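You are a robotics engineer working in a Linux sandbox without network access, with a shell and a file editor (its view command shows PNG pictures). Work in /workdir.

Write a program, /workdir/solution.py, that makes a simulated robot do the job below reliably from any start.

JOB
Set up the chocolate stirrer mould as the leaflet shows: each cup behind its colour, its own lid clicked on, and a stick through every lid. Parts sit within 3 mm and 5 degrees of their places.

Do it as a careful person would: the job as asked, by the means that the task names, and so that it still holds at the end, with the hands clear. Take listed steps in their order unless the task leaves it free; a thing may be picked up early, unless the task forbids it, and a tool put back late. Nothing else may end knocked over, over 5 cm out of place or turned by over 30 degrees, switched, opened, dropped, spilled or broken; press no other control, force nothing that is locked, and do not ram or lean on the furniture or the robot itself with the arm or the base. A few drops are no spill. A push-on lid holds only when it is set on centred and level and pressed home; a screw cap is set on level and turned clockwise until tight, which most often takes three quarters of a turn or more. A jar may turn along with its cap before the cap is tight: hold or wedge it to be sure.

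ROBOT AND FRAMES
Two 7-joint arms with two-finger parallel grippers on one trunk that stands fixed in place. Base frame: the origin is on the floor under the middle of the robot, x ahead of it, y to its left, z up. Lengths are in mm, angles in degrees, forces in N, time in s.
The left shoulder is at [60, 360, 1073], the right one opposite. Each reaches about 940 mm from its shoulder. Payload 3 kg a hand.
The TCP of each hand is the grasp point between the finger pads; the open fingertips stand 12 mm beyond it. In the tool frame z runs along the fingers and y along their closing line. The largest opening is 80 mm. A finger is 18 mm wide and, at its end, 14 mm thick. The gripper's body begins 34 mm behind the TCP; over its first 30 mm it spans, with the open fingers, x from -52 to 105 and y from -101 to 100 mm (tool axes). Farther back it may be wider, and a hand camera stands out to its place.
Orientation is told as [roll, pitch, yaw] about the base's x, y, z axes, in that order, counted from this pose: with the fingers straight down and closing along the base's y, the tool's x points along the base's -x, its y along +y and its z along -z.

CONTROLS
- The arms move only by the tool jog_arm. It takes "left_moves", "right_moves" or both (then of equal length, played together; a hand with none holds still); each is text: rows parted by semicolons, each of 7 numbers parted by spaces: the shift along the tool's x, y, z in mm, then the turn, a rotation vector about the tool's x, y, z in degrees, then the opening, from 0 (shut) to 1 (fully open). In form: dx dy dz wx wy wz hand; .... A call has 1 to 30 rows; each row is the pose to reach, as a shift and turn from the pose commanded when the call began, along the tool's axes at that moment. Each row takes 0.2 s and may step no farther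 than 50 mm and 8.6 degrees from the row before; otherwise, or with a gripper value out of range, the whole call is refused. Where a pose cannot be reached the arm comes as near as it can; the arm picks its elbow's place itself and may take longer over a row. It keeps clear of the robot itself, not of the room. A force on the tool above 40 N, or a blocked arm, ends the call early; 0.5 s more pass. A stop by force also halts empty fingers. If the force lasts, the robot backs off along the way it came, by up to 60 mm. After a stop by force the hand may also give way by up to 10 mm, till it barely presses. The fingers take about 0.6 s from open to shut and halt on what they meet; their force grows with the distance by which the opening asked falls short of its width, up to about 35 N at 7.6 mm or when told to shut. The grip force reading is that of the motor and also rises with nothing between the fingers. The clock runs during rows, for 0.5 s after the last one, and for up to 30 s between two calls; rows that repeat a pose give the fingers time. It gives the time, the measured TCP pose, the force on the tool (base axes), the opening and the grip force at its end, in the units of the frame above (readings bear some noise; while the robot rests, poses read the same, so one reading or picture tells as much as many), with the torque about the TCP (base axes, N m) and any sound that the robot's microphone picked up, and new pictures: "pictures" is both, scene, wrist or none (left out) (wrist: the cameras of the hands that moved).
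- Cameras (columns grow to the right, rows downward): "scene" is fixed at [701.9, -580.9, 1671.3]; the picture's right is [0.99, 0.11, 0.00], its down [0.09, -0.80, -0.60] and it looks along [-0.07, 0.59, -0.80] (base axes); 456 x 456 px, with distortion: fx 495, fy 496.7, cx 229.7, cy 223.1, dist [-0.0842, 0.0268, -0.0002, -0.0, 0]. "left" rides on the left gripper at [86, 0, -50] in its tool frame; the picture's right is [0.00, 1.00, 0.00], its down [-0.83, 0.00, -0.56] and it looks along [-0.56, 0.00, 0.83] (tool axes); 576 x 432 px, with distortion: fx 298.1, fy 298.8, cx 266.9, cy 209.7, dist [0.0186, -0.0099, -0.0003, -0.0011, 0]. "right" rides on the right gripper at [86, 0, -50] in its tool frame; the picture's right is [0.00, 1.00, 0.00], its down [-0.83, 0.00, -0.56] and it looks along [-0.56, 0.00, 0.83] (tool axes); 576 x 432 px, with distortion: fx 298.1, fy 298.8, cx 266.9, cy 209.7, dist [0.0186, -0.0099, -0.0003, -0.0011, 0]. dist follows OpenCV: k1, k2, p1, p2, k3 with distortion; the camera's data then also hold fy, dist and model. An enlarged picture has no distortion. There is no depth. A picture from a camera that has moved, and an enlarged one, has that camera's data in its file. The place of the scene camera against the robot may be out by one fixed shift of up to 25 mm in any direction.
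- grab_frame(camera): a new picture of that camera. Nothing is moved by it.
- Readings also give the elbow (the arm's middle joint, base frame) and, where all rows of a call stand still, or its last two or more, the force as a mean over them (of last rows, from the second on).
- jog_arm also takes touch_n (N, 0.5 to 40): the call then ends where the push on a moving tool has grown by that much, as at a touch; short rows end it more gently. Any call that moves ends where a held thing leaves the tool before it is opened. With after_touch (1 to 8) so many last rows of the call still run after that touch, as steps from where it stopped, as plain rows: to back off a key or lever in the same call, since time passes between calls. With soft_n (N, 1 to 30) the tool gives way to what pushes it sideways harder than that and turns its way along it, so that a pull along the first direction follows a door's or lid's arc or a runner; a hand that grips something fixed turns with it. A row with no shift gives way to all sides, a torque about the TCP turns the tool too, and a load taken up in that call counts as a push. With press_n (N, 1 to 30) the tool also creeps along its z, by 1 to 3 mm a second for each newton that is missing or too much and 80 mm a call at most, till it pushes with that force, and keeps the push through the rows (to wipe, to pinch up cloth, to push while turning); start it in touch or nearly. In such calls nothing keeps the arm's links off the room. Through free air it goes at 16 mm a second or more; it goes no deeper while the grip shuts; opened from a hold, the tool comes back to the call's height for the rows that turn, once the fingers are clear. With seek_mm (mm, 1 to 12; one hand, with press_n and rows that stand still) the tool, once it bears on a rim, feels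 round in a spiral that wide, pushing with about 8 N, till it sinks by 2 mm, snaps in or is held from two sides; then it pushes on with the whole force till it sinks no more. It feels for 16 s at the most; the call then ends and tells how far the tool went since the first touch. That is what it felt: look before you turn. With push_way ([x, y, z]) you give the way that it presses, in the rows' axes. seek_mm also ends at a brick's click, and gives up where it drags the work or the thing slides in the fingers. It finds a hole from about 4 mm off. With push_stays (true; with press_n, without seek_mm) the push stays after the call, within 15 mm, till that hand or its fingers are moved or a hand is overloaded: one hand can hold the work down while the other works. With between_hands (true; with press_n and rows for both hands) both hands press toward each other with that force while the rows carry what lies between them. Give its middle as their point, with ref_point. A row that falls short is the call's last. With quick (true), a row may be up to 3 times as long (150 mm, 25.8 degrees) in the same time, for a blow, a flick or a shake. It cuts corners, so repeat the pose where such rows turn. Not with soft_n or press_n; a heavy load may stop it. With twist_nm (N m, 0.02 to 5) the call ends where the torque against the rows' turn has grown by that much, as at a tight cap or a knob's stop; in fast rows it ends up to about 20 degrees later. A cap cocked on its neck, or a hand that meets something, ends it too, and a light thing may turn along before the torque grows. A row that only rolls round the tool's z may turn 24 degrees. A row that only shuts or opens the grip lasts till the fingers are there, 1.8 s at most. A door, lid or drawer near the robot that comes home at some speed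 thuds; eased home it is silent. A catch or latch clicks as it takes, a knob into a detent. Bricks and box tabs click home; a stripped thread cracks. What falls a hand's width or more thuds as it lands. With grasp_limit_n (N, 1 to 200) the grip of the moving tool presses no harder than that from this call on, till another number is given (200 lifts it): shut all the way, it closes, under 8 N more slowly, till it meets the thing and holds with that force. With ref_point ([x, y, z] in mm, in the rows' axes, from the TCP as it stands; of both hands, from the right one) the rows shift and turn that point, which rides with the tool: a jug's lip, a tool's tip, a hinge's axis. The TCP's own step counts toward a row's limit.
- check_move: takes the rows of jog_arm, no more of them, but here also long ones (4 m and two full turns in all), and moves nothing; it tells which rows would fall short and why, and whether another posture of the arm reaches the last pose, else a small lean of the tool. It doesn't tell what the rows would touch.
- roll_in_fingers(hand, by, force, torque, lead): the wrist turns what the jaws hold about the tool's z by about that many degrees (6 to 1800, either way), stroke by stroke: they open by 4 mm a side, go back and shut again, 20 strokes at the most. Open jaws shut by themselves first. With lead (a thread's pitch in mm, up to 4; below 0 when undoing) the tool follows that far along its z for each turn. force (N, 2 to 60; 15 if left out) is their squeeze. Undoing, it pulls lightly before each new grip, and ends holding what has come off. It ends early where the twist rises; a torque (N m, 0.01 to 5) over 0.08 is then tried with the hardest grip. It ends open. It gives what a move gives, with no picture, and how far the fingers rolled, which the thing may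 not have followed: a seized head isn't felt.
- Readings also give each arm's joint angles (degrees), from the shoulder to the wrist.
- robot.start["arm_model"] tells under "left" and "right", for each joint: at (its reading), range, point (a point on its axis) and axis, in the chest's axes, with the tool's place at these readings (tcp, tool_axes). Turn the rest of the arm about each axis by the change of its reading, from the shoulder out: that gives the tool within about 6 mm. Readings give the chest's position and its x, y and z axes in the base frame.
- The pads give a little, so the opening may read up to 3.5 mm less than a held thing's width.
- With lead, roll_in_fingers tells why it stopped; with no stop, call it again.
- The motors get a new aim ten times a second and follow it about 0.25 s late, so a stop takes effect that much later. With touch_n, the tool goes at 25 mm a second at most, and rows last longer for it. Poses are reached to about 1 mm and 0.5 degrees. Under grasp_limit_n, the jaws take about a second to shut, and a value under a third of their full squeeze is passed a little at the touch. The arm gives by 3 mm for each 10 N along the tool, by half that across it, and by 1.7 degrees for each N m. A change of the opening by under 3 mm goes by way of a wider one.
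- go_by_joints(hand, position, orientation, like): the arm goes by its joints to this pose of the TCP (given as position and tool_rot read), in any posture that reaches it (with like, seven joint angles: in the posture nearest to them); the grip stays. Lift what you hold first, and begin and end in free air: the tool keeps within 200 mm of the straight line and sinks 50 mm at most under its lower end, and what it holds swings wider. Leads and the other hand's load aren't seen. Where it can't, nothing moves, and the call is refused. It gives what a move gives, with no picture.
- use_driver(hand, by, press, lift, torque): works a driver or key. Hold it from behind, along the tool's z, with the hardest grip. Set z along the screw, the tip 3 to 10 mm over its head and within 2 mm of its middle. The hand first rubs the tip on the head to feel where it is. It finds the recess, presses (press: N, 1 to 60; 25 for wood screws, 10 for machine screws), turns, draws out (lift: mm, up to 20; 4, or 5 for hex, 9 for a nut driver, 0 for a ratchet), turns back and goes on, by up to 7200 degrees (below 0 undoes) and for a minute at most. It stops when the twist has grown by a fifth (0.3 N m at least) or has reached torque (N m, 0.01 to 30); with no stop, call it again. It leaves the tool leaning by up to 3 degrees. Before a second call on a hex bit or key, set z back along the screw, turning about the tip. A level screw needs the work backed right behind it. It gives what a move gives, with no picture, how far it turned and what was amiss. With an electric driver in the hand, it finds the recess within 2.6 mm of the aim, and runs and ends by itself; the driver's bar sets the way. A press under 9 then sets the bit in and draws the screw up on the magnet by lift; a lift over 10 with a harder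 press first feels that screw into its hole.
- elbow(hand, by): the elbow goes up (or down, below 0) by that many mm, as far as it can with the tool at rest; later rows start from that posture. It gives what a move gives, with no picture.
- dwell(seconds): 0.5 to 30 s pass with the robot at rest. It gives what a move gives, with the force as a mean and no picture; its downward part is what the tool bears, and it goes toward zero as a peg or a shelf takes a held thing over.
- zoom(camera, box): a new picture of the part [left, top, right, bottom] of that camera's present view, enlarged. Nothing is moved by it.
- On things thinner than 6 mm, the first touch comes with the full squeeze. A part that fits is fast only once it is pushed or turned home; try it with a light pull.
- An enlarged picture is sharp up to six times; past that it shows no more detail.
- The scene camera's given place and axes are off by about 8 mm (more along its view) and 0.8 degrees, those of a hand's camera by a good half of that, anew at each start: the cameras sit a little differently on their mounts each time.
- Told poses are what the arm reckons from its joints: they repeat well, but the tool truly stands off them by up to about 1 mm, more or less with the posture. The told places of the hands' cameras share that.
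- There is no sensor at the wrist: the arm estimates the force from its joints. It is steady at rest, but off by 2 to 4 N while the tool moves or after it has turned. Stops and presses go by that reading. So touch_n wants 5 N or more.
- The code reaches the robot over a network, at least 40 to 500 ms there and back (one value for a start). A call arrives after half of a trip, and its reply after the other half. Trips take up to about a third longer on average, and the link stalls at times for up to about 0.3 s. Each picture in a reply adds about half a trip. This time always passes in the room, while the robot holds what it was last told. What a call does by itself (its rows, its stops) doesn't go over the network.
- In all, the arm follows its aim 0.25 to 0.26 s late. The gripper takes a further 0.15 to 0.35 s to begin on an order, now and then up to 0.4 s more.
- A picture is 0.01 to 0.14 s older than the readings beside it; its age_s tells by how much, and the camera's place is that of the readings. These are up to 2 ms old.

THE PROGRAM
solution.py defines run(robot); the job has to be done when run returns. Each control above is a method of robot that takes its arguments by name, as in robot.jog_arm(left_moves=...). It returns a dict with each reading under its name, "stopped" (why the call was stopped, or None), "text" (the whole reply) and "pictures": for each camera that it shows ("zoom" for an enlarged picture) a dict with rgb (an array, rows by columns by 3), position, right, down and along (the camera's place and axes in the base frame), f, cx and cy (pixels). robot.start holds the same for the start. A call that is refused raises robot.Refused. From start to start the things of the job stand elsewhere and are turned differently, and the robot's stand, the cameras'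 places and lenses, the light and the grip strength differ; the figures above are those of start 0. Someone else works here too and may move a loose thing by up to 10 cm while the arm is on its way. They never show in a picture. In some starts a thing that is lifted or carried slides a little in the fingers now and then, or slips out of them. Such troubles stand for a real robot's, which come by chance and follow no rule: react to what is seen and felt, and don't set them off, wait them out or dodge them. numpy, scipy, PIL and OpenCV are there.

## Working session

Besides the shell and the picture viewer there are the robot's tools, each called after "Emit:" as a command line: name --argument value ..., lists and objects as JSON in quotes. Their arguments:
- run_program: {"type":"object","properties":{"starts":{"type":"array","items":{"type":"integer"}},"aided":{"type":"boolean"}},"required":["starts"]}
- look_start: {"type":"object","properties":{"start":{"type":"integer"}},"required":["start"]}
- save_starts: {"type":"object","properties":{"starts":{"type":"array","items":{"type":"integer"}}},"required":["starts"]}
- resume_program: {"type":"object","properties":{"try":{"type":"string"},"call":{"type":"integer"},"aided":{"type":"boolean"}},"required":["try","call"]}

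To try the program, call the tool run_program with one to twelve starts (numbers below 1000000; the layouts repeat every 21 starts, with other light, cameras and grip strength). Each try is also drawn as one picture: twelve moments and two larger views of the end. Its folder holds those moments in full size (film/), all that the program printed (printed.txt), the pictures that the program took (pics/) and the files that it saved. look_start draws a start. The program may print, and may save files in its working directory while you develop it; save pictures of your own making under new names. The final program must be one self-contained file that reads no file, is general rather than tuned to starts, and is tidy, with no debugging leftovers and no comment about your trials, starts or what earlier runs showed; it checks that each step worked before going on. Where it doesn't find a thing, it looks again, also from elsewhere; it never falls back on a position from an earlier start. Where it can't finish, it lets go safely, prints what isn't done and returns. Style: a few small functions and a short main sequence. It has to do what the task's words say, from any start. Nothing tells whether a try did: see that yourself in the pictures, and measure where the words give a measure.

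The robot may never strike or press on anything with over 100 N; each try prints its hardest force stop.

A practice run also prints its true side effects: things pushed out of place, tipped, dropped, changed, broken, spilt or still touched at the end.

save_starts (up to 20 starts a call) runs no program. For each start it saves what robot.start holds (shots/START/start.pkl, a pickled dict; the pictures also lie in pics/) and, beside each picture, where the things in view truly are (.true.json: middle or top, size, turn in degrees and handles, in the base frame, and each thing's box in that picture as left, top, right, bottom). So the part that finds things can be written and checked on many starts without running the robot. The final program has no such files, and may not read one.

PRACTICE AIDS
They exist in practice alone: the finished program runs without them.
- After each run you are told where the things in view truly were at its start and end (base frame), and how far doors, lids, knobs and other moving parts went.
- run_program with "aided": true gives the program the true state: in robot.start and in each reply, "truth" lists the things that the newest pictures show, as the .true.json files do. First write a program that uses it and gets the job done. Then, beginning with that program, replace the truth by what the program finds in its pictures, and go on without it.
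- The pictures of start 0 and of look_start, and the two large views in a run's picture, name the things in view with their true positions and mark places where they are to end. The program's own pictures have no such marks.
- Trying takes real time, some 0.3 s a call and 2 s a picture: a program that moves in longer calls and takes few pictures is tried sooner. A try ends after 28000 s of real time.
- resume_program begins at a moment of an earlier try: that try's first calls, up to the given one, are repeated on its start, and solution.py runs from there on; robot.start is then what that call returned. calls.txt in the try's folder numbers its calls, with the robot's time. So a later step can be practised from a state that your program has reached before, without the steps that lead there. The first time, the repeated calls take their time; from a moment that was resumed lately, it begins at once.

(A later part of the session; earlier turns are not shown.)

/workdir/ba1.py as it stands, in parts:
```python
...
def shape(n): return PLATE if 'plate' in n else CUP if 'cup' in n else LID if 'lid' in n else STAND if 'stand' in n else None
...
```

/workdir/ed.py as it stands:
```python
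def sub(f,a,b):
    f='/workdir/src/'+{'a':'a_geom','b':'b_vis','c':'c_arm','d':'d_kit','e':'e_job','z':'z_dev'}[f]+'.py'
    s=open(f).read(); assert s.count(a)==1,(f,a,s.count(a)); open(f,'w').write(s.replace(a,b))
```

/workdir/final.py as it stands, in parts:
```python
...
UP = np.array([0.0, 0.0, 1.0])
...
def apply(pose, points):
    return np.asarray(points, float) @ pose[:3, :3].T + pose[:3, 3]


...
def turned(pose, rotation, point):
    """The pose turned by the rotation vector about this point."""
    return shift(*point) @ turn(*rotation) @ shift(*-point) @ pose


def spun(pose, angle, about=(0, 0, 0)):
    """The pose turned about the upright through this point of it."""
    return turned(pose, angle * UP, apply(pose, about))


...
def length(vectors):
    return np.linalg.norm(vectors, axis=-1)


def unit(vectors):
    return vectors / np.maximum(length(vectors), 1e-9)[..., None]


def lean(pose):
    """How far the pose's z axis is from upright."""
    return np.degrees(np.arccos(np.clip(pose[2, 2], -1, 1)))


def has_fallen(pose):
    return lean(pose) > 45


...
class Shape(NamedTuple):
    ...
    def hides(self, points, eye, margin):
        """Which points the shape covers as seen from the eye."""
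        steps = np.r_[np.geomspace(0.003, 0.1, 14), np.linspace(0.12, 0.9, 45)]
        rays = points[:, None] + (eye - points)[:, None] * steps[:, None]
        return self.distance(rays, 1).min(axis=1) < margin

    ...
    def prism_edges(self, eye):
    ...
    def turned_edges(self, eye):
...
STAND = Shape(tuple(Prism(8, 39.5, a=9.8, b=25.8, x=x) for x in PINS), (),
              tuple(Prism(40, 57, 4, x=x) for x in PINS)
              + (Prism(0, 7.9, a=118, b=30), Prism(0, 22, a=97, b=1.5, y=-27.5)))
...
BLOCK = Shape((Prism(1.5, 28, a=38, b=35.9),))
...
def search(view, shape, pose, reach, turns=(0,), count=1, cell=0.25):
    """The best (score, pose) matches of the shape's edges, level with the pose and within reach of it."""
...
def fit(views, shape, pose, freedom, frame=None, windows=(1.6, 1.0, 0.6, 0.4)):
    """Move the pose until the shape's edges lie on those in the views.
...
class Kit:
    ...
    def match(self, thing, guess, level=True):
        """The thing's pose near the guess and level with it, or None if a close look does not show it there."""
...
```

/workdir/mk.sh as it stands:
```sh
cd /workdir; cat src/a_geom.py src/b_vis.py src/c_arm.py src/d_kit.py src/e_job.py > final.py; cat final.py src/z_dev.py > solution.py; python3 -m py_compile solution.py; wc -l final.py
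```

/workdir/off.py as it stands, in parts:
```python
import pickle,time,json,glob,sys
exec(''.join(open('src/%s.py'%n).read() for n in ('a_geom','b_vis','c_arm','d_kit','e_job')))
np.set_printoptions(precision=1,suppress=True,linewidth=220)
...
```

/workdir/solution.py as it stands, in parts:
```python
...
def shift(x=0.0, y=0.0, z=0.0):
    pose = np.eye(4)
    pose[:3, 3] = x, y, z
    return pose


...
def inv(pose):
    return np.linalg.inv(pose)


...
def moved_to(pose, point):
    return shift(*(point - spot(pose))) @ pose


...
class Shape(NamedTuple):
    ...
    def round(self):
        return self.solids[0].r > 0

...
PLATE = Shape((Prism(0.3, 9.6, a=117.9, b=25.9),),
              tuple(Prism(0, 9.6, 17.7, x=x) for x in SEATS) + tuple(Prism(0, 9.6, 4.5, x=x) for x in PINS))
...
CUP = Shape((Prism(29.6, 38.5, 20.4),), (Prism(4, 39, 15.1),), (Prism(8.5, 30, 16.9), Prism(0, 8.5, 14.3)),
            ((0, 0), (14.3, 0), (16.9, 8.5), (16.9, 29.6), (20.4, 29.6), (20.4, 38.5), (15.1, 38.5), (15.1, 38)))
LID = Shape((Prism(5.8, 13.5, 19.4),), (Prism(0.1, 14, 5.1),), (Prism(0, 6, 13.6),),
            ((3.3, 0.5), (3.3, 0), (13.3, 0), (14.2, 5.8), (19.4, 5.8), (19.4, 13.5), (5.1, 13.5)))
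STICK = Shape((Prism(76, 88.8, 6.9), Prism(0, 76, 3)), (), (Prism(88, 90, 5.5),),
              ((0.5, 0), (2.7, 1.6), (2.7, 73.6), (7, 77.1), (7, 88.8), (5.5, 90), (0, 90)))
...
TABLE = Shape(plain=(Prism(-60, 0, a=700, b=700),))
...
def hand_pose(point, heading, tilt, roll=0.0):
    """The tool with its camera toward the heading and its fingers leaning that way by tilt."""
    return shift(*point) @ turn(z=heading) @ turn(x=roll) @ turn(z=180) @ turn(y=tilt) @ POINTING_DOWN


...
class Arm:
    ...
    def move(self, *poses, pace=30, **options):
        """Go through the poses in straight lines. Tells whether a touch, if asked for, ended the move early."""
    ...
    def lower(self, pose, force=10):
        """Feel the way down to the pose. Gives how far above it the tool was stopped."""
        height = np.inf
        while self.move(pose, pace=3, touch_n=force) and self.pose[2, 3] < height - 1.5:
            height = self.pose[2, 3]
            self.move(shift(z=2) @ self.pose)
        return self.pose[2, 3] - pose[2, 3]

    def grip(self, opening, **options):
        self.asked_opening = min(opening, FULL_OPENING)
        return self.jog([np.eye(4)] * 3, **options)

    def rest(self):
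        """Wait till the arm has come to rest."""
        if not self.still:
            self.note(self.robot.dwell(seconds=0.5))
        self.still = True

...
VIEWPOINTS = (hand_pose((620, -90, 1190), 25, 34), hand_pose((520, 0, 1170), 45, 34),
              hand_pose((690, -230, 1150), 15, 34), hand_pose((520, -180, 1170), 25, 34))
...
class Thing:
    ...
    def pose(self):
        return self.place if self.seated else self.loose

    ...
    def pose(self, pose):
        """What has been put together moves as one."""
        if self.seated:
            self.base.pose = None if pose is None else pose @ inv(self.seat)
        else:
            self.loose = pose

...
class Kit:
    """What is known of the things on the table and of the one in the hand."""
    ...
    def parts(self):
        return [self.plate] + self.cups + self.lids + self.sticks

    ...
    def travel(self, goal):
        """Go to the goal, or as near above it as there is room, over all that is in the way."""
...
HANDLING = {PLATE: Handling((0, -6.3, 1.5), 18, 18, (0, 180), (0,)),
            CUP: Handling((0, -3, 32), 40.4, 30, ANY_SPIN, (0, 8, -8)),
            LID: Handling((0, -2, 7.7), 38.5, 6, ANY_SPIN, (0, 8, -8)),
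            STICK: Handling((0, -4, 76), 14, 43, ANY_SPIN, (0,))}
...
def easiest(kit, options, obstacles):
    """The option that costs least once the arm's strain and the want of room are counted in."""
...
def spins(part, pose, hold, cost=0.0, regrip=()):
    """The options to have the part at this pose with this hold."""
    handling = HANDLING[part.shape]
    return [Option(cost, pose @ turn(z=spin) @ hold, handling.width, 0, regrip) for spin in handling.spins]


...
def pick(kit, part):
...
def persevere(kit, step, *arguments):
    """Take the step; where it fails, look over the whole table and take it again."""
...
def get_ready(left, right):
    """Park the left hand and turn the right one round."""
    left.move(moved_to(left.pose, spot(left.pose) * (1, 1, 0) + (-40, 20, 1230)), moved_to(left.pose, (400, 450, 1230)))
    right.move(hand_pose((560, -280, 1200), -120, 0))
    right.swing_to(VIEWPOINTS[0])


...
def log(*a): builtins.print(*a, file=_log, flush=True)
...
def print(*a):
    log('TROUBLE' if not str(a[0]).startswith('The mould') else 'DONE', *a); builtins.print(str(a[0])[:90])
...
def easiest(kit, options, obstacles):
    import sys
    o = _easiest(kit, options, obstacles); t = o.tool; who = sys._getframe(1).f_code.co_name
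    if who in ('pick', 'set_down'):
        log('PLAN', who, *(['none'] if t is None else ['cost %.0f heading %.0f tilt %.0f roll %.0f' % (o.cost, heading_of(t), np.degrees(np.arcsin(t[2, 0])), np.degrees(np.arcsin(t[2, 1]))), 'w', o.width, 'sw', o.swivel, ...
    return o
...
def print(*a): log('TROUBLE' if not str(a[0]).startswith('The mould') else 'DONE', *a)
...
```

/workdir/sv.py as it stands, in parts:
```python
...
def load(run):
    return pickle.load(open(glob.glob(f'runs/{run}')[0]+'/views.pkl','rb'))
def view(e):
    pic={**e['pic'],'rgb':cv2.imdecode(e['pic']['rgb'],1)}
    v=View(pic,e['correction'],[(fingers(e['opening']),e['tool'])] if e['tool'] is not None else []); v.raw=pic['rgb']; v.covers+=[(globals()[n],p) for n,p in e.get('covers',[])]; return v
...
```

View /workdir/runs/025_start2/film.png

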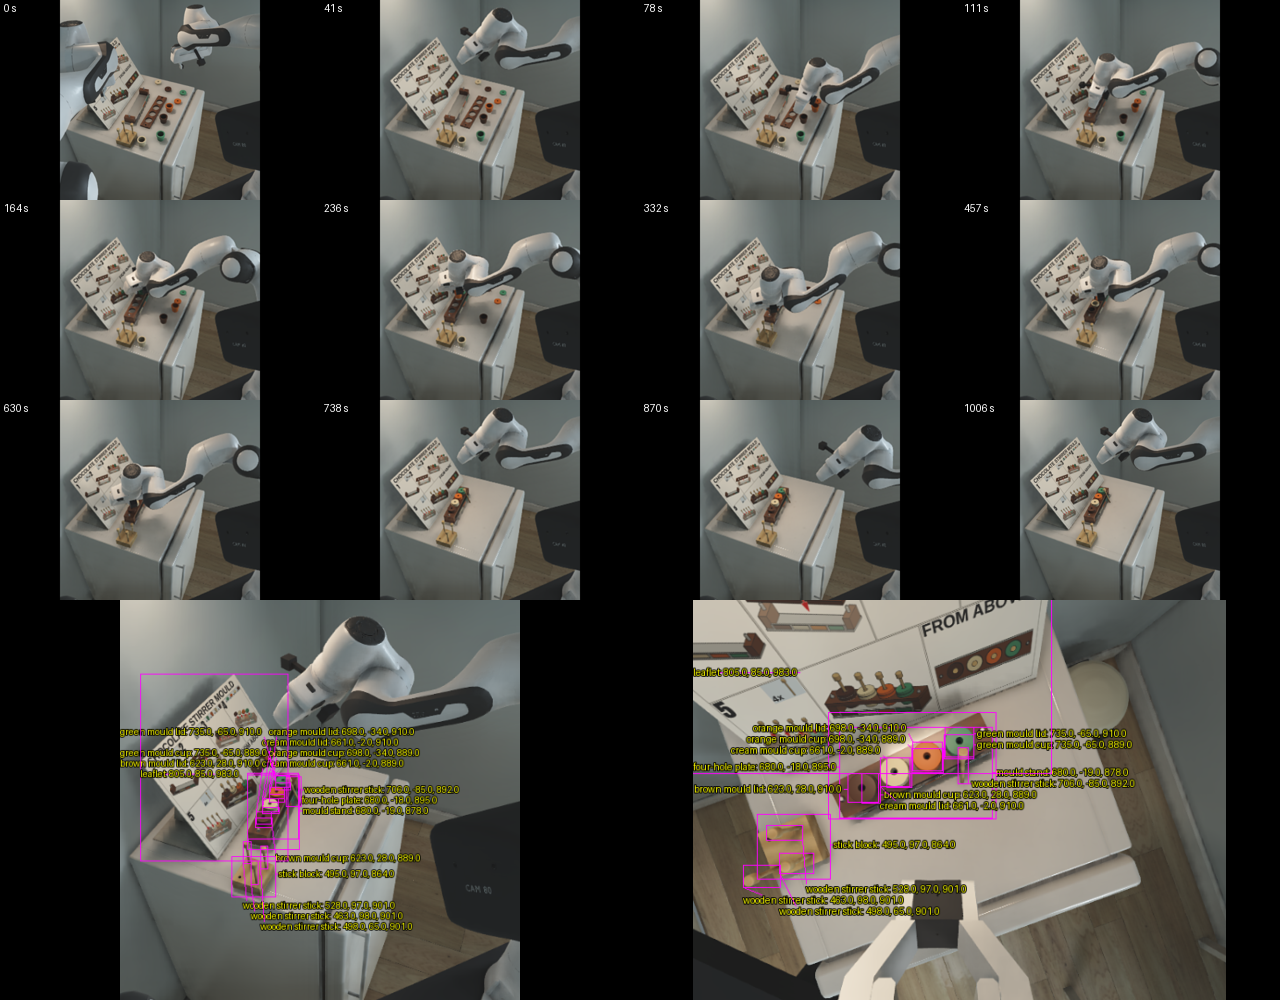

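```bash
cd /workdir && cat > src/x_mos.py <<'E'

# ---- data gathering (development only)
_rng = np.random.default_rng()
def _run(robot):
    kit = Kit(Arm(robot, "right")); arm = kit.arm
    get_ready(Arm(robot, "left"), arm); persevere(kit, Kit.read_labels)
    mode = MODES[tuple(np.round(robot.start['right_position']).astype(int))]
    keep = {'plate': 0, 'cups': 1, 'lids': 5}[mode]
    for part in kit.parts[:keep]: persevere(kit, install, part)
    drop = {'plate': [kit.plate] + kit.sticks[:2], 'cups': kit.cups + kit.sticks[:3], 'lids': kit.lids + kit.sticks[:3]}[mode]
    lost = []
    for part in drop:
        try:
            src = part.pose.copy(); pick(kit, part)
            arm.move(moved_to(arm.pose, np.r_[arm.pose[:2, 3], 1060]))
            o = easiest(kit, spins(part, part.place, inv(kit.in_hand)), [(TABLE, kit.table.pose)]) if part.place is not None else None
            place = kit.stand.pose @ shift(_rng.uniform(-80, 80), 0, 24) if part.shape is STICK else part.place
            if part.shape is STICK: o = easiest(kit, spins(part, place, inv(kit.in_hand)), [(TABLE, kit.table.pose)])
            off = kit.stand.pose[:3, :3] @ (_rng.uniform(-10, 10), -_rng.uniform(*{CUP: (8, 40), LID: (8, 40), STICK: (15, 50), PLATE: (15, 50)}[part.shape]), HANDLING[part.shape].depth + 12 + 10 * (part.shape is STICK))
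            goal = shift(*off) @ o.tool
            if part is drop[-1]: goal = moved_to(arm.pose, np.r_[arm.pose[:2, 3] + _rng.uniform(-15, 15, 2), 975])
            arm.move(moved_to(goal, np.r_[goal[:2, 3], 1060])); arm.move(shift(z=25) @ goal); arm.lower(goal, 6)
            arm.asked_opening = arm.opening + 10
            arm.move(*[shift(*_rng.uniform(-2, 2, 2), 0) @ arm.pose for _ in range(5)])
            kit.held = None; lost.append(part); part.pose = shift(z=-300) @ src
            arm.move(moved_to(arm.pose, np.r_[arm.pose[:2, 3], 1060]))
        except Trouble as t:
            log('TROUBLE', t); arm.grip(60); kit.held = None; arm.move(moved_to(arm.pose, np.r_[arm.pose[:2, 3], 1060]))
    for part in lost: part.pose = None
    out = []
    for vp in VIEWPOINTS[:3] + (kit.stand.pose @ hand_pose((0, -90, 150), 90, 25),):
        arm.grip(0); kit.travel(vp); arm.rest(); truth = []
        whole = robot.zoom(camera='right', box=[0, 0, 576, 432]); rows = []
        for j in range(4):
            rows.append(np.hstack([robot.zoom(camera='right', box=[144 * i, 108 * j, 144 * i + 144, 108 * j + 108])['pictures']['zoom']['rgb'] for i in range(4)]))
        first = robot.zoom(camera='right', box=[0, 0, 144, 108])['pictures']['zoom']
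        out.append(dict(whole=whole['pictures']['zoom'], mosaic={**first, 'rgb': np.vstack(rows)}, truth=whole['truth'], pose=arm.pose, opening=arm.opening))
    state = [(t.name, t.seated, t.loose, t.seat) for t in [kit.table, kit.leaflet, kit.stand, kit.block] + kit.parts]
    pickle.dump(dict(views=out, state=state, lost=[p.name for p in lost], whites=kit.whites, correction=arm.correction, start={k: v for k, v in robot.start.items()}), open('mos.pkl', 'wb'))
E
python3 - <<'E'
import pickle,numpy as np,os
M={}
for n,m in {1:'cups',4:'cups',6:'cups',7:'lids',8:'lids',10:'lids',11:'plate',12:'plate'}.items():
    s=pickle.load(open(f'shots/{n}/start.pkl','rb')); M[tuple(int(x) for x in np.round(s['right_position']))]=m
print(M)
os.system('sh mk.sh; cat src/x_mos.py >> solution.py')
open('solution.py','a').write('MODES = %r\n'%M)
E
```

```text
1198 final.py
{(541, -207, 1124): 'cups', (543, -283, 1184): 'cups', (501, -278, 1192): 'cups', (564, -218, 1127): 'lids', (617, -187, 1148): 'lids', (644, -247, 1111): 'lids', (523, -345, 1158): 'plate', (543, -273, 1171): 'plate'}
```

Emit:
run_program --starts '[1,4,6,7,8,10,11,12]' --aided true

```text
start 1: the program ran to its end; ended at 335 s after 301 calls; force stops 0; side effects: none; picture: runs/026_start1/film.png
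truly, at the start (base frame, mm): mould stand middle [725.0, -6.0, 878.0], turned -45.0 degrees; four-hole plate middle [653.0, -54.0, 855.0], turned -45.0 degrees; brown mould cup middle [557.0, -94.0, 869.0], turned 75.0 degrees; wooden stirrer stick middle [581.0, 156.0, 901.0], turned -40.0 degrees; cream mould cup middle [488.0, 84.0, 869.0], turned -32.0 degrees; wooden stirrer stick middle [618.0, 125.0, 901.0], turned -40.0 degrees; orange mould cup middle [616.0, -148.0, 869.0], turned -165.0 degrees; wooden stirrer stick middle [552.0, 123.0, 901.0], turned -40.0 degrees; green mould cup middle [471.0, 8.0, 869.0], turned -41.0 degrees; wooden stirrer stick middle [589.0, 92.0, 901.0], turned -40.0 degrees; brown mould lid middle [790.0, -178.0, 857.0], turned -22.0 degrees; cream mould lid middle [867.0, -156.0, 857.0], turned -51.0 degrees; orange mould lid middle [681.0, -184.0, 857.0], turned -11.0 degrees; green mould lid middle [760.0, -250.0, 857.0], turned 97.0 degrees; stick block middle [585.0, 124.0, 864.0], turned -40.0 degrees; leaflet middle [812.0, 140.0, 983.0], turned -44.0 degrees
truly, at the end (base frame, mm): mould stand middle [725.0, -6.0, 878.0], turned -45.0 degrees; four-hole plate middle [725.0, -6.0, 895.0], turned -46.0 degrees; brown mould cup middle [606.0, -17.0, 869.0], turned 121.0 degrees; wooden stirrer stick middle [794.0, -1.0, 855.0], turned -11.0 degrees; cream mould cup middle [695.0, 12.0, 919.0], turned -47.0 degrees; wooden stirrer stick middle [606.0, 161.0, 855.0], turned 50.0 degrees; orange mould cup middle [745.0, -20.0, 911.0], turned -162.0 degrees; wooden stirrer stick middle [761.0, -109.0, 855.0], turned 76.0 degrees; green mould cup middle [765.0, -66.0, 919.0], turned -60.0 degrees; wooden stirrer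 stick middle [589.0, 92.0, 901.0], turned -40.0 degrees; brown mould lid middle [790.0, -178.0, 857.0], turned -22.0 degrees; cream mould lid middle [867.0, -156.0, 857.0], turned -51.0 degrees; orange mould lid middle [681.0, -184.0, 857.0], turned -11.0 degrees; green mould lid middle [760.0, -250.0, 857.0], turned 97.0 degrees; stick block middle [585.0, 124.0, 864.0], turned -40.0 degrees; leaflet middle [812.0, 140.0, 983.0], turned -44.0 degrees

start 4: the program ran to its end; ended at 362 s after 288 calls; force stops 0; side effects: none; picture: runs/026_start4/film.png
truly, at the start (base frame, mm): mould stand middle [707.0, 12.0, 878.0], turned -48.0 degrees; four-hole plate middle [653.0, -54.0, 855.0], turned -45.0 degrees; brown mould cup middle [560.0, -83.0, 869.0], turned -62.0 degrees; wooden stirrer stick middle [561.0, 159.0, 901.0], turned -51.0 degrees; cream mould cup middle [490.0, 71.0, 869.0], turned -19.0 degrees; wooden stirrer stick middle [591.0, 122.0, 901.0], turned -51.0 degrees; orange mould cup middle [599.0, -143.0, 869.0], turned -53.0 degrees; wooden stirrer stick middle [527.0, 132.0, 901.0], turned -51.0 degrees; green mould cup middle [511.0, -6.0, 869.0], turned -38.0 degrees; wooden stirrer stick middle [557.0, 94.0, 901.0], turned -51.0 degrees; brown mould lid middle [793.0, -214.0, 857.0], turned -47.0 degrees; cream mould lid middle [835.0, -131.0, 857.0], turned -33.0 degrees; orange mould lid middle [670.0, -155.0, 857.0], turned -43.0 degrees; green mould lid middle [698.0, -219.0, 857.0], turned -16.0 degrees; stick block middle [559.0, 127.0, 864.0], turned -51.0 degrees; leaflet middle [833.0, 115.0, 983.0], turned -46.0 degrees
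truly, at the end (base frame, mm): mould stand middle [707.0, 12.0, 878.0], turned -48.0 degrees; four-hole plate middle [707.0, 11.0, 895.0], turned -48.0 degrees; brown mould cup middle [589.0, 66.0, 868.0], turned 84.0 degrees; wooden stirrer stick middle [714.0, 65.0, 855.0], turned 35.0 degrees; cream mould cup middle [608.0, -11.0, 869.0], turned 84.0 degrees; wooden stirrer stick middle [609.0, 169.0, 855.0], turned -2.0 degrees; orange mould cup middle [716.0, -84.0, 868.0], turned 160.0 degrees; wooden stirrer stick middle [604.0, 13.0, 855.0], turned -95.0 degrees; green mould cup middle [750.0, -54.0, 919.0], turned -53.0 degrees; wooden stirrer stick middle [557.0, 94.0, 901.0], turned -51.0 degrees; brown mould lid middle [793.0, -214.0, 857.0], turned -47.0 degrees; cream mould lid middle [835.0, -131.0, 857.0], turned -33.0 degrees; orange mould lid middle [670.0, -155.0, 857.0], turned -43.0 degrees; green mould lid middle [698.0, -219.0, 857.0], turned -16.0 degrees; stick block middle [559.0, 126.0, 864.0], turned -51.0 degrees; leaflet middle [833.0, 115.0, 983.0], turned -46.0 degrees

start 6: the program ran to its end; ended at 338 s after 300 calls; force stops 0; side effects: none; picture: runs/026_start6/film.png
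truly, at the start (base frame, mm): mould stand middle [681.0, -16.0, 878.0], turned -40.0 degrees; four-hole plate middle [639.0, -99.0, 855.0], turned -44.0 degrees; brown mould cup middle [523.0, -139.0, 869.0], turned -42.0 degrees; wooden stirrer stick middle [512.0, 110.0, 901.0], turned -70.0 degrees; cream mould cup middle [412.0, 41.0, 869.0], turned -45.0 degrees; wooden stirrer stick middle [528.0, 65.0, 901.0], turned -70.0 degrees; orange mould cup middle [576.0, -177.0, 869.0], turned -39.0 degrees; wooden stirrer stick middle [470.0, 95.0, 901.0], turned -70.0 degrees; green mould cup middle [482.0, -91.0, 869.0], turned -53.0 degrees; wooden stirrer stick middle [487.0, 50.0, 901.0], turned -70.0 degrees; brown mould lid middle [763.0, -232.0, 857.0], turned -55.0 degrees; cream mould lid middle [832.0, -142.0, 857.0], turned -13.0 degrees; orange mould lid middle [653.0, -234.0, 857.0], turned 44.0 degrees; green mould lid middle [695.0, -282.0, 857.0], turned -46.0 degrees; leaflet middle [792.0, 94.0, 983.0], turned -45.0 degrees; stick block middle [499.0, 80.0, 864.0], turned -70.0 degrees
truly, at the end (base frame, mm): mould stand middle [681.0, -16.0, 878.0], turned -40.0 degrees; four-hole plate middle [682.0, -16.0, 895.0], turned -40.0 degrees; brown mould cup middle [587.0, -8.0, 869.0], turned -31.0 degrees; wooden stirrer stick middle [681.0, -80.0, 883.0], turned -102.0 degrees; cream mould cup middle [647.0, -19.0, 919.0], turned -61.0 degrees; wooden stirrer stick middle [537.0, 116.0, 855.0], turned 3.0 degrees; orange mould cup middle [650.0, -87.0, 869.0], turned -36.0 degrees; wooden stirrer stick middle [667.0, -145.0, 855.0], turned -18.0 degrees; green mould cup middle [712.0, -107.0, 869.0], turned -26.0 degrees; wooden stirrer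 stick middle [487.0, 50.0, 901.0], turned -70.0 degrees; brown mould lid middle [763.0, -232.0, 857.0], turned -55.0 degrees; cream mould lid middle [832.0, -142.0, 857.0], turned -13.0 degrees; orange mould lid middle [653.0, -234.0, 857.0], turned 44.0 degrees; green mould lid middle [695.0, -282.0, 857.0], turned -46.0 degrees; leaflet middle [792.0, 94.0, 983.0], turned -45.0 degrees; stick block middle [499.0, 80.0, 864.0], turned -70.0 degrees

start 7: the program ran to its end; ended at 461 s after 354 calls; force stops 0; side effects: sm lid3 on the floor; picture: runs/026_start7/film.png
truly, at the start (base frame, mm): mould stand middle [753.0, -5.0, 878.0], turned -47.0 degrees; four-hole plate middle [666.0, -46.0, 855.0], turned -43.0 degrees; brown mould cup middle [583.0, -77.0, 869.0], turned -44.0 degrees; wooden stirrer stick middle [601.0, 171.0, 901.0], turned -61.0 degrees; cream mould cup middle [467.0, 34.0, 869.0], turned -107.0 degrees; wooden stirrer stick middle [624.0, 129.0, 901.0], turned -61.0 degrees; orange mould cup middle [640.0, -126.0, 869.0], turned -48.0 degrees; wooden stirrer stick middle [562.0, 149.0, 901.0], turned -61.0 degrees; green mould cup middle [523.0, -18.0, 869.0], turned -29.0 degrees; wooden stirrer stick middle [586.0, 107.0, 901.0], turned -61.0 degrees; brown mould lid middle [793.0, -180.0, 857.0], turned -51.0 degrees; cream mould lid middle [899.0, -123.0, 857.0], turned -38.0 degrees; orange mould lid middle [686.0, -174.0, 857.0], turned -49.0 degrees; green mould lid middle [745.0, -272.0, 857.0], turned 168.0 degrees; leaflet middle [816.0, 148.0, 983.0], turned -46.0 degrees; stick block middle [593.0, 139.0, 864.0], turned -61.0 degrees
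truly, at the end (base frame, mm): mould stand middle [753.0, -5.0, 878.0], turned -47.0 degrees; four-hole plate middle [753.0, -5.0, 895.0], turned -47.0 degrees; brown mould cup middle [704.0, 47.0, 889.0], turned -88.0 degrees; wooden stirrer stick middle [601.0, 171.0, 901.0], turned -61.0 degrees; cream mould cup middle [736.0, 12.0, 889.0], turned -169.0 degrees; wooden stirrer stick middle [624.0, 129.0, 901.0], turned -61.0 degrees; orange mould cup middle [769.0, -23.0, 889.0], turned -85.0 degrees; wooden stirrer stick middle [562.0, 149.0, 901.0], turned -61.0 degrees; green mould cup middle [802.0, -58.0, 889.0], turned -66.0 degrees; wooden stirrer stick middle [586.0, 107.0, 901.0], turned -61.0 degrees; brown mould lid middle [702.0, 42.0, 914.0], turned -42.0 degrees; cream mould lid middle [723.0, 9.0, 916.0], turned -12.0 degrees; orange mould lid middle [639.0, -120.0, 857.0], turned -53.0 degrees; green mould lid middle [182.0, -186.0, 7.0], turned -146.0 degrees; leaflet middle [816.0, 148.0, 983.0], turned -46.0 degrees; stick block middle [593.0, 139.0, 864.0], turned -61.0 degrees

start 8: the program ran to its end; ended at 423 s after 374 calls; force stops 0; side effects: none; picture: runs/026_start8/film.png
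truly, at the start (base frame, mm): mould stand middle [763.0, 17.0, 878.0], turned -48.0 degrees; four-hole plate middle [688.0, -19.0, 855.0], turned -45.0 degrees; brown mould cup middle [609.0, -41.0, 869.0], turned 140.0 degrees; wooden stirrer stick middle [586.0, 196.0, 901.0], turned -42.0 degrees; cream mould cup middle [521.0, 112.0, 869.0], turned -42.0 degrees; wooden stirrer stick middle [622.0, 164.0, 901.0], turned -42.0 degrees; orange mould cup middle [662.0, -117.0, 869.0], turned -55.0 degrees; wooden stirrer stick middle [557.0, 163.0, 901.0], turned -42.0 degrees; green mould cup middle [556.0, 4.0, 869.0], turned -172.0 degrees; wooden stirrer stick middle [593.0, 131.0, 901.0], turned -42.0 degrees; brown mould lid middle [847.0, -178.0, 857.0], turned -37.0 degrees; cream mould lid middle [912.0, -121.0, 857.0], turned -48.0 degrees; orange mould lid middle [722.0, -169.0, 857.0], turned 102.0 degrees; green mould lid middle [777.0, -228.0, 857.0], turned -109.0 degrees; stick block middle [589.0, 163.0, 864.0], turned -42.0 degrees; leaflet middle [841.0, 158.0, 983.0], turned -43.0 degrees
truly, at the end (base frame, mm): mould stand middle [763.0, 17.0, 878.0], turned -48.0 degrees; four-hole plate middle [763.0, 17.0, 895.0], turned -48.0 degrees; brown mould cup middle [714.0, 71.0, 889.0], turned 92.0 degrees; wooden stirrer stick middle [586.0, 196.0, 901.0], turned -42.0 degrees; cream mould cup middle [746.0, 35.0, 889.0], turned -104.0 degrees; wooden stirrer stick middle [622.0, 164.0, 901.0], turned -42.0 degrees; orange mould cup middle [780.0, -1.0, 889.0], turned -94.0 degrees; wooden stirrer stick middle [549.0, -113.0, 853.0], turned -85.0 degrees; green mould cup middle [811.0, -37.0, 889.0], turned 150.0 degrees; wooden stirrer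 stick middle [593.0, 131.0, 901.0], turned -42.0 degrees; brown mould lid middle [603.0, 71.0, 857.0], turned -152.0 degrees; cream mould lid middle [747.0, 23.0, 916.0], turned -8.0 degrees; orange mould lid middle [722.0, -169.0, 857.0], turned 102.0 degrees; green mould lid middle [713.0, -130.0, 857.0], turned -102.0 degrees; leaflet middle [841.0, 158.0, 983.0], turned -43.0 degrees; stick block middle [589.0, 163.0, 864.0], turned -42.0 degrees

start 10: the program ran to its end; ended at 518 s after 354 calls; force stops 0; side effects: none; picture: runs/026_start10/film.png
truly, at the start (base frame, mm): mould stand middle [724.0, 11.0, 878.0], turned -53.0 degrees; four-hole plate middle [641.0, -58.0, 855.0], turned -44.0 degrees; brown mould cup middle [566.0, -95.0, 869.0], turned -38.0 degrees; wooden stirrer stick middle [514.0, 114.0, 901.0], turned -43.0 degrees; cream mould cup middle [436.0, 26.0, 869.0], turned -36.0 degrees; wooden stirrer stick middle [549.0, 82.0, 901.0], turned -43.0 degrees; orange mould cup middle [622.0, -143.0, 869.0], turned 10.0 degrees; wooden stirrer stick middle [484.0, 82.0, 901.0], turned -43.0 degrees; green mould cup middle [491.0, -17.0, 869.0], turned -51.0 degrees; wooden stirrer stick middle [519.0, 49.0, 901.0], turned -43.0 degrees; brown mould lid middle [797.0, -170.0, 857.0], turned -153.0 degrees; cream mould lid middle [859.0, -133.0, 857.0], turned -66.0 degrees; orange mould lid middle [670.0, -199.0, 857.0], turned -158.0 degrees; green mould lid middle [750.0, -252.0, 857.0], turned -61.0 degrees; stick block middle [517.0, 82.0, 864.0], turned -43.0 degrees; leaflet middle [836.0, 128.0, 983.0], turned -45.0 degrees
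truly, at the end (base frame, mm): mould stand middle [724.0, 11.0, 878.0], turned -53.0 degrees; four-hole plate middle [723.0, 11.0, 895.0], turned -53.0 degrees; brown mould cup middle [680.0, 69.0, 889.0], turned -88.0 degrees; wooden stirrer stick middle [514.0, 114.0, 901.0], turned -43.0 degrees; cream mould cup middle [709.0, 30.0, 889.0], turned -104.0 degrees; wooden stirrer stick middle [549.0, 82.0, 901.0], turned -43.0 degrees; orange mould cup middle [737.0, -7.0, 889.0], turned -39.0 degrees; wooden stirrer stick middle [484.0, 82.0, 901.0], turned -43.0 degrees; green mould cup middle [766.0, -47.0, 889.0], turned -98.0 degrees; wooden stirrer stick middle [519.0, 49.0, 901.0], turned -43.0 degrees; brown mould lid middle [591.0, 42.0, 857.0], turned 20.0 degrees; cream mould lid middle [542.0, -86.0, 857.0], turned 70.0 degrees; orange mould lid middle [703.0, -49.0, 857.0], turned 35.0 degrees; green mould lid middle [610.0, -164.0, 857.0], turned -10.0 degrees; stick block middle [517.0, 82.0, 864.0], turned -43.0 degrees; leaflet middle [836.0, 128.0, 983.0], turned -45.0 degrees

start 11: the program ran to its end; ended at 192 s after 176 calls; force stops 0; side effects: none; picture: runs/026_start11/film.png
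truly, at the start (base frame, mm): mould stand middle [746.0, -76.0, 878.0], turned -41.0 degrees; four-hole plate middle [653.0, -129.0, 855.0], turned -43.0 degrees; brown mould cup middle [552.0, -152.0, 869.0], turned -12.0 degrees; wooden stirrer stick middle [504.0, 58.0, 901.0], turned -21.0 degrees; cream mould cup middle [440.0, -31.0, 869.0], turned -63.0 degrees; wooden stirrer stick middle [549.0, 42.0, 901.0], turned -21.0 degrees; orange mould cup middle [602.0, -212.0, 869.0], turned 178.0 degrees; wooden stirrer stick middle [488.0, 17.0, 901.0], turned -21.0 degrees; green mould cup middle [515.0, -93.0, 869.0], turned -50.0 degrees; wooden stirrer stick middle [533.0, 0.0, 901.0], turned -21.0 degrees; brown mould lid middle [765.0, -240.0, 857.0], turned -50.0 degrees; cream mould lid middle [871.0, -220.0, 857.0], turned -42.0 degrees; orange mould lid middle [671.0, -249.0, 857.0], turned -37.0 degrees; green mould lid middle [713.0, -301.0, 857.0], turned 171.0 degrees; stick block middle [519.0, 29.0, 864.0], turned -21.0 degrees; leaflet middle [835.0, 61.0, 983.0], turned -46.0 degrees
truly, at the end (base frame, mm): mould stand middle [746.0, -76.0, 878.0], turned -41.0 degrees; four-hole plate middle [693.0, -148.0, 863.0], turned -43.0 degrees; brown mould cup middle [552.0, -152.0, 869.0], turned -12.0 degrees; wooden stirrer stick middle [717.0, -90.0, 875.0], turned -68.0 degrees; cream mould cup middle [440.0, -31.0, 869.0], turned -63.0 degrees; wooden stirrer stick middle [549.0, 41.0, 901.0], turned -21.0 degrees; orange mould cup middle [602.0, -212.0, 869.0], turned 178.0 degrees; wooden stirrer stick middle [443.0, 20.0, 855.0], turned 95.0 degrees; green mould cup middle [515.0, -93.0, 869.0], turned -50.0 degrees; wooden stirrer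 stick middle [533.0, 0.0, 901.0], turned -21.0 degrees; brown mould lid middle [763.0, -241.0, 857.0], turned -53.0 degrees; cream mould lid middle [871.0, -220.0, 857.0], turned -42.0 degrees; orange mould lid middle [671.0, -249.0, 857.0], turned -37.0 degrees; green mould lid middle [713.0, -301.0, 857.0], turned 171.0 degrees; leaflet middle [835.0, 61.0, 983.0], turned -46.0 degrees; stick block middle [519.0, 29.0, 864.0], turned -21.0 degrees

start 12: the program ran to its end; ended at 162 s after 176 calls; force stops 0; side effects: none; picture: runs/026_start12/film.png
truly, at the start (base frame, mm): mould stand middle [740.0, -26.0, 878.0], turned -43.0 degrees; four-hole plate middle [686.0, -86.0, 855.0], turned -43.0 degrees; brown mould cup middle [596.0, -99.0, 869.0], turned 151.0 degrees; wooden stirrer stick middle [559.0, 84.0, 901.0], turned -37.0 degrees; cream mould cup middle [488.0, -4.0, 869.0], turned -20.0 degrees; wooden stirrer stick middle [598.0, 55.0, 901.0], turned -37.0 degrees; orange mould cup middle [623.0, -163.0, 869.0], turned -34.0 degrees; wooden stirrer stick middle [533.0, 48.0, 901.0], turned -37.0 degrees; green mould cup middle [528.0, -64.0, 869.0], turned -46.0 degrees; wooden stirrer stick middle [571.0, 19.0, 901.0], turned -37.0 degrees; brown mould lid middle [820.0, -219.0, 857.0], turned 177.0 degrees; cream mould lid middle [917.0, -196.0, 857.0], turned -41.0 degrees; orange mould lid middle [713.0, -242.0, 857.0], turned -40.0 degrees; green mould lid middle [782.0, -281.0, 857.0], turned -49.0 degrees; stick block middle [565.0, 52.0, 864.0], turned -37.0 degrees; leaflet middle [878.0, 74.0, 983.0], turned -44.0 degrees
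truly, at the end (base frame, mm): mould stand middle [740.0, -26.0, 878.0], turned -43.0 degrees; four-hole plate middle [701.0, -63.0, 866.0], turned -43.0 degrees; brown mould cup middle [596.0, -99.0, 869.0], turned 151.0 degrees; wooden stirrer stick middle [667.0, 0.0, 883.0], turned -60.0 degrees; cream mould cup middle [488.0, -4.0, 869.0], turned -20.0 degrees; wooden stirrer stick middle [598.0, 55.0, 901.0], turned -37.0 degrees; orange mould cup middle [623.0, -163.0, 869.0], turned -34.0 degrees; wooden stirrer stick middle [488.0, 18.0, 855.0], turned -77.0 degrees; green mould cup middle [528.0, -64.0, 869.0], turned -46.0 degrees; wooden stirrer stick middle [571.0, 19.0, 901.0], turned -37.0 degrees; brown mould lid middle [820.0, -219.0, 857.0], turned 177.0 degrees; cream mould lid middle [917.0, -196.0, 857.0], turned -41.0 degrees; orange mould lid middle [713.0, -242.0, 857.0], turned -40.0 degrees; green mould lid middle [782.0, -281.0, 857.0], turned -49.0 degrees; stick block middle [565.0, 52.0, 864.0], turned -37.0 degrees; leaflet middle [878.0, 74.0, 983.0], turned -44.0 degrees
```

```bash
cd /workdir && grep -h -A3 "TROUBLE\|Traceback" runs/026_start*/log.txt | grep -v "^   #\|^--" | cut -c1-150 | head -40; python3 - <<'E'
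import pickle,glob,numpy as np
from PIL import Image
ims=[]
for n in (1,4,6,7,8,10,11,12):
    D=pickle.load(open(f'runs/026_start{n}/mos.pkl','rb'))
    m=D['views'][0]['mosaic']; w=D['views'][0]['whole']; print(n,D['lost'],m['rgb'].shape,m['f'],m['cx'],m['cy'],w['f'],w['cx'],w['cy'])
    ims.append(Image.fromarray(m['rgb'][200:1400,250:1850]).resize((480,360),Image.LANCZOS))
im=Image.new('RGB',(480*3,360*3))
for k,i in enumerate(ims): im.paste(i,(k%3*480,k//3*360))
im.save('pics/m2.png')
E
```

```text
TROUBLE there is no room to take hold of the stick for the green lid
> pick stick for the orange lid cpu 73
TROUBLE there is no room to take hold of the stick for the orange lid
> pick stick for the cream lid cpu 77
TROUBLE there is no room to take hold of the stick for the cream lid
TROUBLE there is no room to take hold of the stick for the green lid
> pick stick for the orange lid cpu 70
TROUBLE there is no room to take hold of the stick for the orange lid
> pick stick for the cream lid cpu 73
TROUBLE there is no room to take hold of the stick for the cream lid
TROUBLE the fingers met something on the way to the orange lid
      TRUTH green lid [(713.0, -130.0, 857.0, 0, 0)]
TROUBLE there is no room to take hold of the stick for the green lid
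> pick stick for the orange lid cpu 66
TROUBLE there is no room to take hold of the stick for the cream lid
      TRUTH stick [(549.0, -113.0, 853.0, 0, 90)]
1 ['green cup', 'orange cup', 'cream cup', 'brown cup', 'stick for the green lid', 'stick for the orange lid', 'stick for the cream lid'] (1740, 2304, 3) 1206.7 1068.0 840.1 299.4 265.3 210.9
4 ['green cup', 'orange cup', 'cream cup', 'brown cup', 'stick for the green lid', 'stick for the orange lid', 'stick for the cream lid'] (1740, 2304, 3) 1206.7 1068.0 840.1 299.4 265.3 210.9
6 ['green cup', 'orange cup', 'cream cup', 'brown cup', 'stick for the green lid', 'stick for the orange lid', 'stick for the cream lid'] (1740, 2304, 3) 1206.7 1068.0 840.1 299.4 265.3 210.9
7 ['green lid', 'orange lid', 'cream lid', 'brown lid'] (1740, 2304, 3) 1206.7 1068.0 840.1 299.4 265.3 210.9
8 ['green lid', 'cream lid', 'brown lid', 'stick for the orange lid'] (1740, 2304, 3) 1206.7 1068.0 840.1 299.4 265.3 210.9
10 ['green lid', 'orange lid', 'cream lid', 'brown lid'] (1740, 2304, 3) 1206.7 1068.0 840.1 299.4 265.3 210.9
11 ['plate', 'stick for the green lid', 'stick for the orange lid'] (1740, 2304, 3) 1206.7 1068.0 840.1 299.4 265.3 210.9
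12 ['plate', 'stick for the green lid', 'stick for the orange lid'] (1740, 2304, 3) 1206.7 1068.0 840.1 299.4 265.3 210.9
```

View /workdir/pics/m2.png

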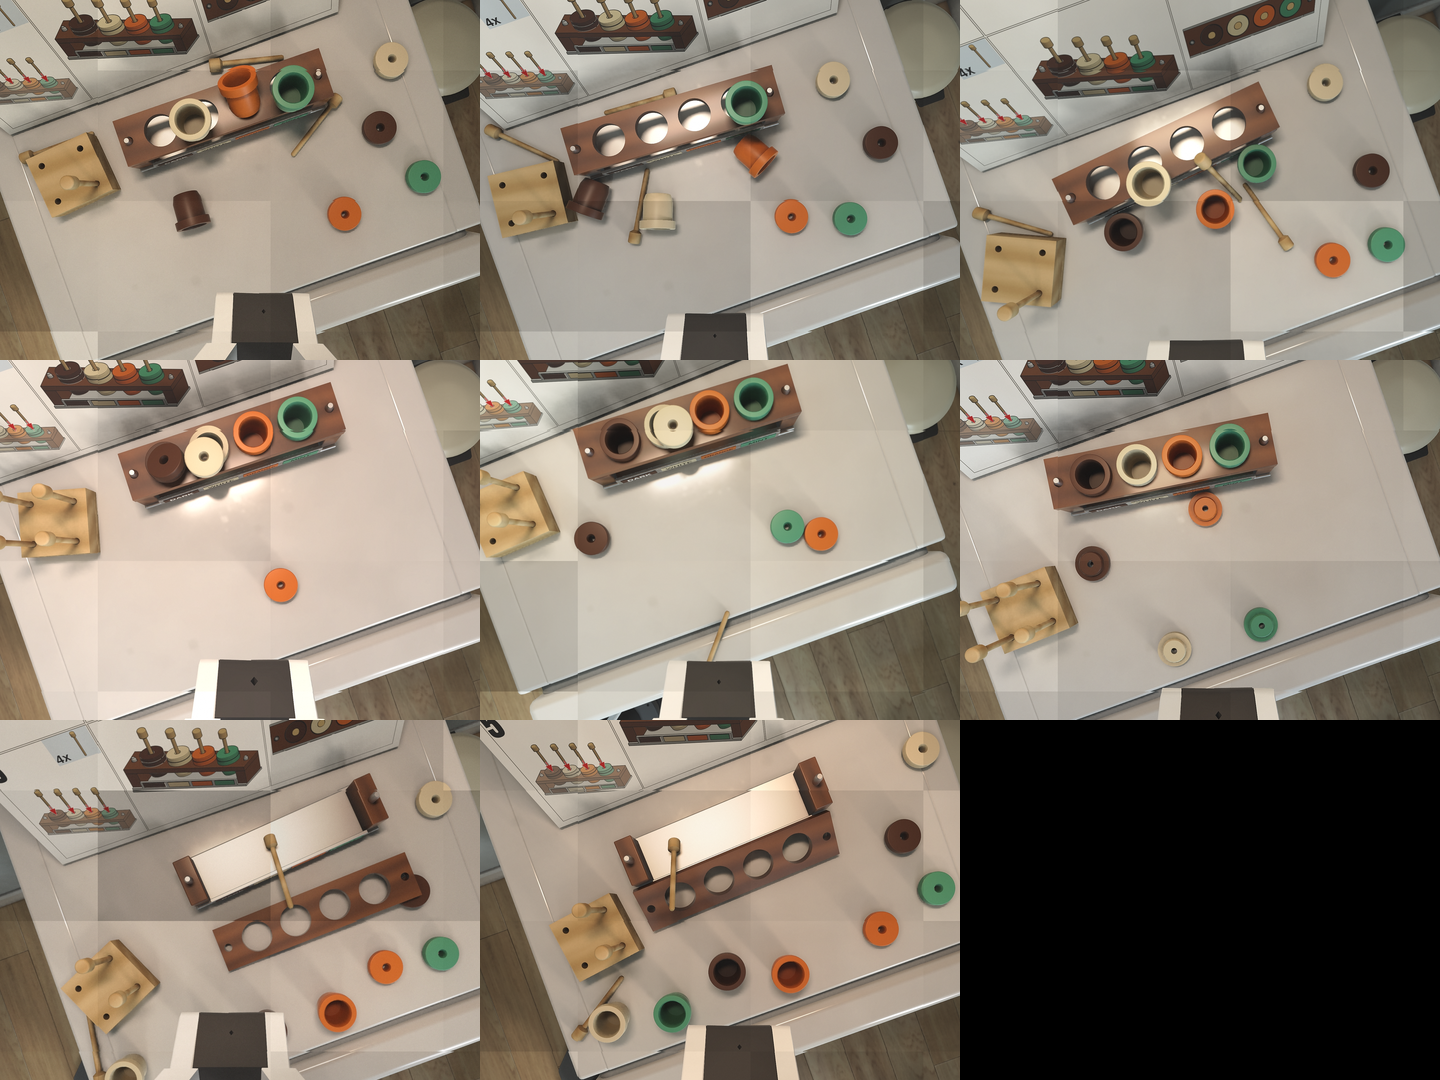

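```bash
cd /workdir && python3 - <<'E'
from ed import sub
sub('a','''        eye = apply(inv(pose), eye)
        points, tangents = map(np.vstack, self.turned_edges(eye) if has_fallen(pose) else self.prism_edges(eye))
        shown = ~self.hides(points, eye, -0.5 if has_fallen(pose) else -0.05)
''','''        eye, tipped = apply(inv(pose), eye), self.profile and lean(pose) > 20
        points, tangents = map(np.vstack, self.turned_edges(eye) if tipped else self.prism_edges(eye))
        shown = ~self.hides(points, eye, -0.5 if tipped else -0.05)
''')
sub('a','for its outline when it has fallen over','for its outline when it is tipped')
sub('a','''    @functools.cache
    def skin(self):
        return np.vstack''','''    def middle(self, pose):
        return apply(pose, self.top / 2)

    @functools.cache
    def skin(self):
        return np.vstack''')
sub('a','shift(*-apply(pose, self.top / 2)[:2]','shift(*-self.middle(pose)[:2]')
sub('b','turns=(0,), count=1, cell=0.25):','turns=(0,), count=1, cell=0.25, axis=UP):')
sub('b','np.r_[apply(pose, shape.top / 2)[:2], np.median','np.r_[shape.middle(pose)[:2], np.median')
sub('b','[spun(pose, angle, shape.top / 2) for angle in turns]','[turned(pose, angle * axis, shape.middle(pose)) for angle in turns]')
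sub('b','''def levelled(view''','''def fit_askew(view, shape, guess):
    """Like fit, for a guess that is only roughly right in its lean and in its distance from the camera."""
    ray = unit(view.eye - shape.middle(guess))
    across = unit(np.cross(ray, guess[:3, 2])) if shape.round else guess[:3, 0]
    starts = [shift(*nearer * ray) @ turned(guess, angle * across, shape.middle(guess))
              for angle in range(-45, 46, 9) for nearer in (-15, 0, 15)]
    matches = [search(view, shape, start, 8, np.arange(-2, 3) * shape.step, cell=0.4, axis=ray)[0] for start in starts]
    fits = [fit([view], shape, start, (5, 5, 5, 8, 8, 8), windows=(2.5, 1.5, 1, 0.6, 0.4))
            for _, start in sorted(matches, key=lambda match: -match[0])[:6]]
    return max(fits, key=lambda result: result[1])


def levelled(view''')
sub('a','''    def middle(self, pose):''','''    @property
    def step(self):
        """The turn that moves its outermost points by 2 mm."""
        return np.degrees(2 / length(self.skin() - self.top / 2).max())

    def middle(self, pose):''')
E
cat > mo.py <<'E'
import pickle,time,json,glob,sys
exec(''.join(open('src/%s.py'%n).read() for n in ('a_geom','b_vis','c_arm','d_kit','e_job')))
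np.set_printoptions(precision=1,suppress=True,linewidth=220)
class Fake:
    def __init__(s,D,k):
        s.start=D['start']; s.v=v=D['views'][k]; s.n=0
        m=np.float32(v['mosaic']['rgb']); w=cv2.resize(np.float32(v['whole']['rgb']),m.shape[1::-1]); H,W=m.shape[0]//4,m.shape[1]//4
        for j in range(4):
            for i in range(4):
                sl=np.s_[H*j:H*j+H,W*i:W*i+W]; m[sl]*=np.median((w[sl][::4,::4]+1)/(m[sl][::4,::4]+1),axis=(0,1))
        s.m=np.uint8(np.clip(m,0,255))
    def zoom(s,camera,box):
        s.n+=1
        if box[2]-box[0]>570: return dict(pictures=dict(zoom=s.v['whole']))
        p=s.v['mosaic']; ky=s.m.shape[0]/432; x0,y0,x1,y1=box[0]*4,int(box[1]*ky),box[2]*4,int(box[3]*ky); k=576/(x1-x0)
        im=cv2.resize(s.m[y0:y1,x0:x1],None,fx=k,fy=k,interpolation=cv2.INTER_AREA if k<1 else cv2.INTER_CUBIC)
        return dict(pictures=dict(zoom={**p,'rgb':im,'f':p['f']*k,'cx':(p['cx']-x0+.5)*k-.5,'cy':(p['cy']-y0+.5)*k-.5}))
def mk(n,k):
    D=pickle.load(open(f'runs/026_start{n}/mos.pkl','rb')); R=Fake(D,k); arm=Arm(R,'right'); kit=Kit(arm)
    arm.pose,arm.opening,arm.still,arm.correction=R.v['pose'],R.v['opening'],True,D['correction']; kit.whites=D['whites']
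    N={t.name:t for t in [kit.table,kit.leaflet,kit.stand,kit.block]+kit.parts}
    for name,seated,loose,seat in D['state']: t=N[name]; t.seated,t.loose,t.seat=seated,loose,seat
    T={}
    for v in D['views']:
        for t in v['truth']: T[t['name'],tuple(t['centre'])]=t
    return kit,[N[x] for x in D['lost']],list(T.values())
def truths(T,part):
    return [t for t in T if (part.shape is STICK and 'wooden' in t['name']) or (part.shape is PLATE and 'plate' in t['name']) or t['name'].replace(' mould','')==part.name]
E
python3 - <<'E'
exec(open('/workdir/mo.py').read())
for n in (1,4,6,7,8,10,11,12):
    kit,lost,T=mk(n,0); seen=set(); print(n,end=': ')
    for p in lost:
        for t in truths(T,p):
            if id(t) not in seen and t['centre'][2]!=901: print(p.name[:9],int(t['centre'][2]),t['tilt'],end='; '); seen.add(id(t))
    print()
print([round(s.step,1) for s in (PLATE,CUP,LID,STICK,BLOCK,STAND)])
E
nproc
```

```text
1: green cup 919 0; orange cu 911 45; cream cup 919 0; brown cup 869 81; stick for 855 87; stick for 855 87; stick for 855 87; 
4: green cup 919 0; orange cu 868 81; cream cup 869 81; brown cup 868 81; stick for 855 87; stick for 855 87; stick for 855 87; 
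6: green cup 869 0; orange cu 869 0; cream cup 919 0; brown cup 869 0; stick for 883 46; stick for 855 87; stick for 855 87; 
7: green lid 7 0; orange li 857 0; cream lid 916 0; brown lid 914 24; 
8: green lid 857 0; cream lid 916 0; brown lid 857 0; stick for 853 90; 
10: green lid 857 180; orange li 857 180; cream lid 857 180; brown lid 857 180; 
11: plate 863 176; stick for 875 104; stick for 855 87; 
12: plate 866 25; stick for 883 117; stick for 855 87; 
[np.float64(0.9), np.float64(4.1), np.float64(5.6), np.float64(2.5), np.float64(2.1), np.float64(0.9)]
2
```

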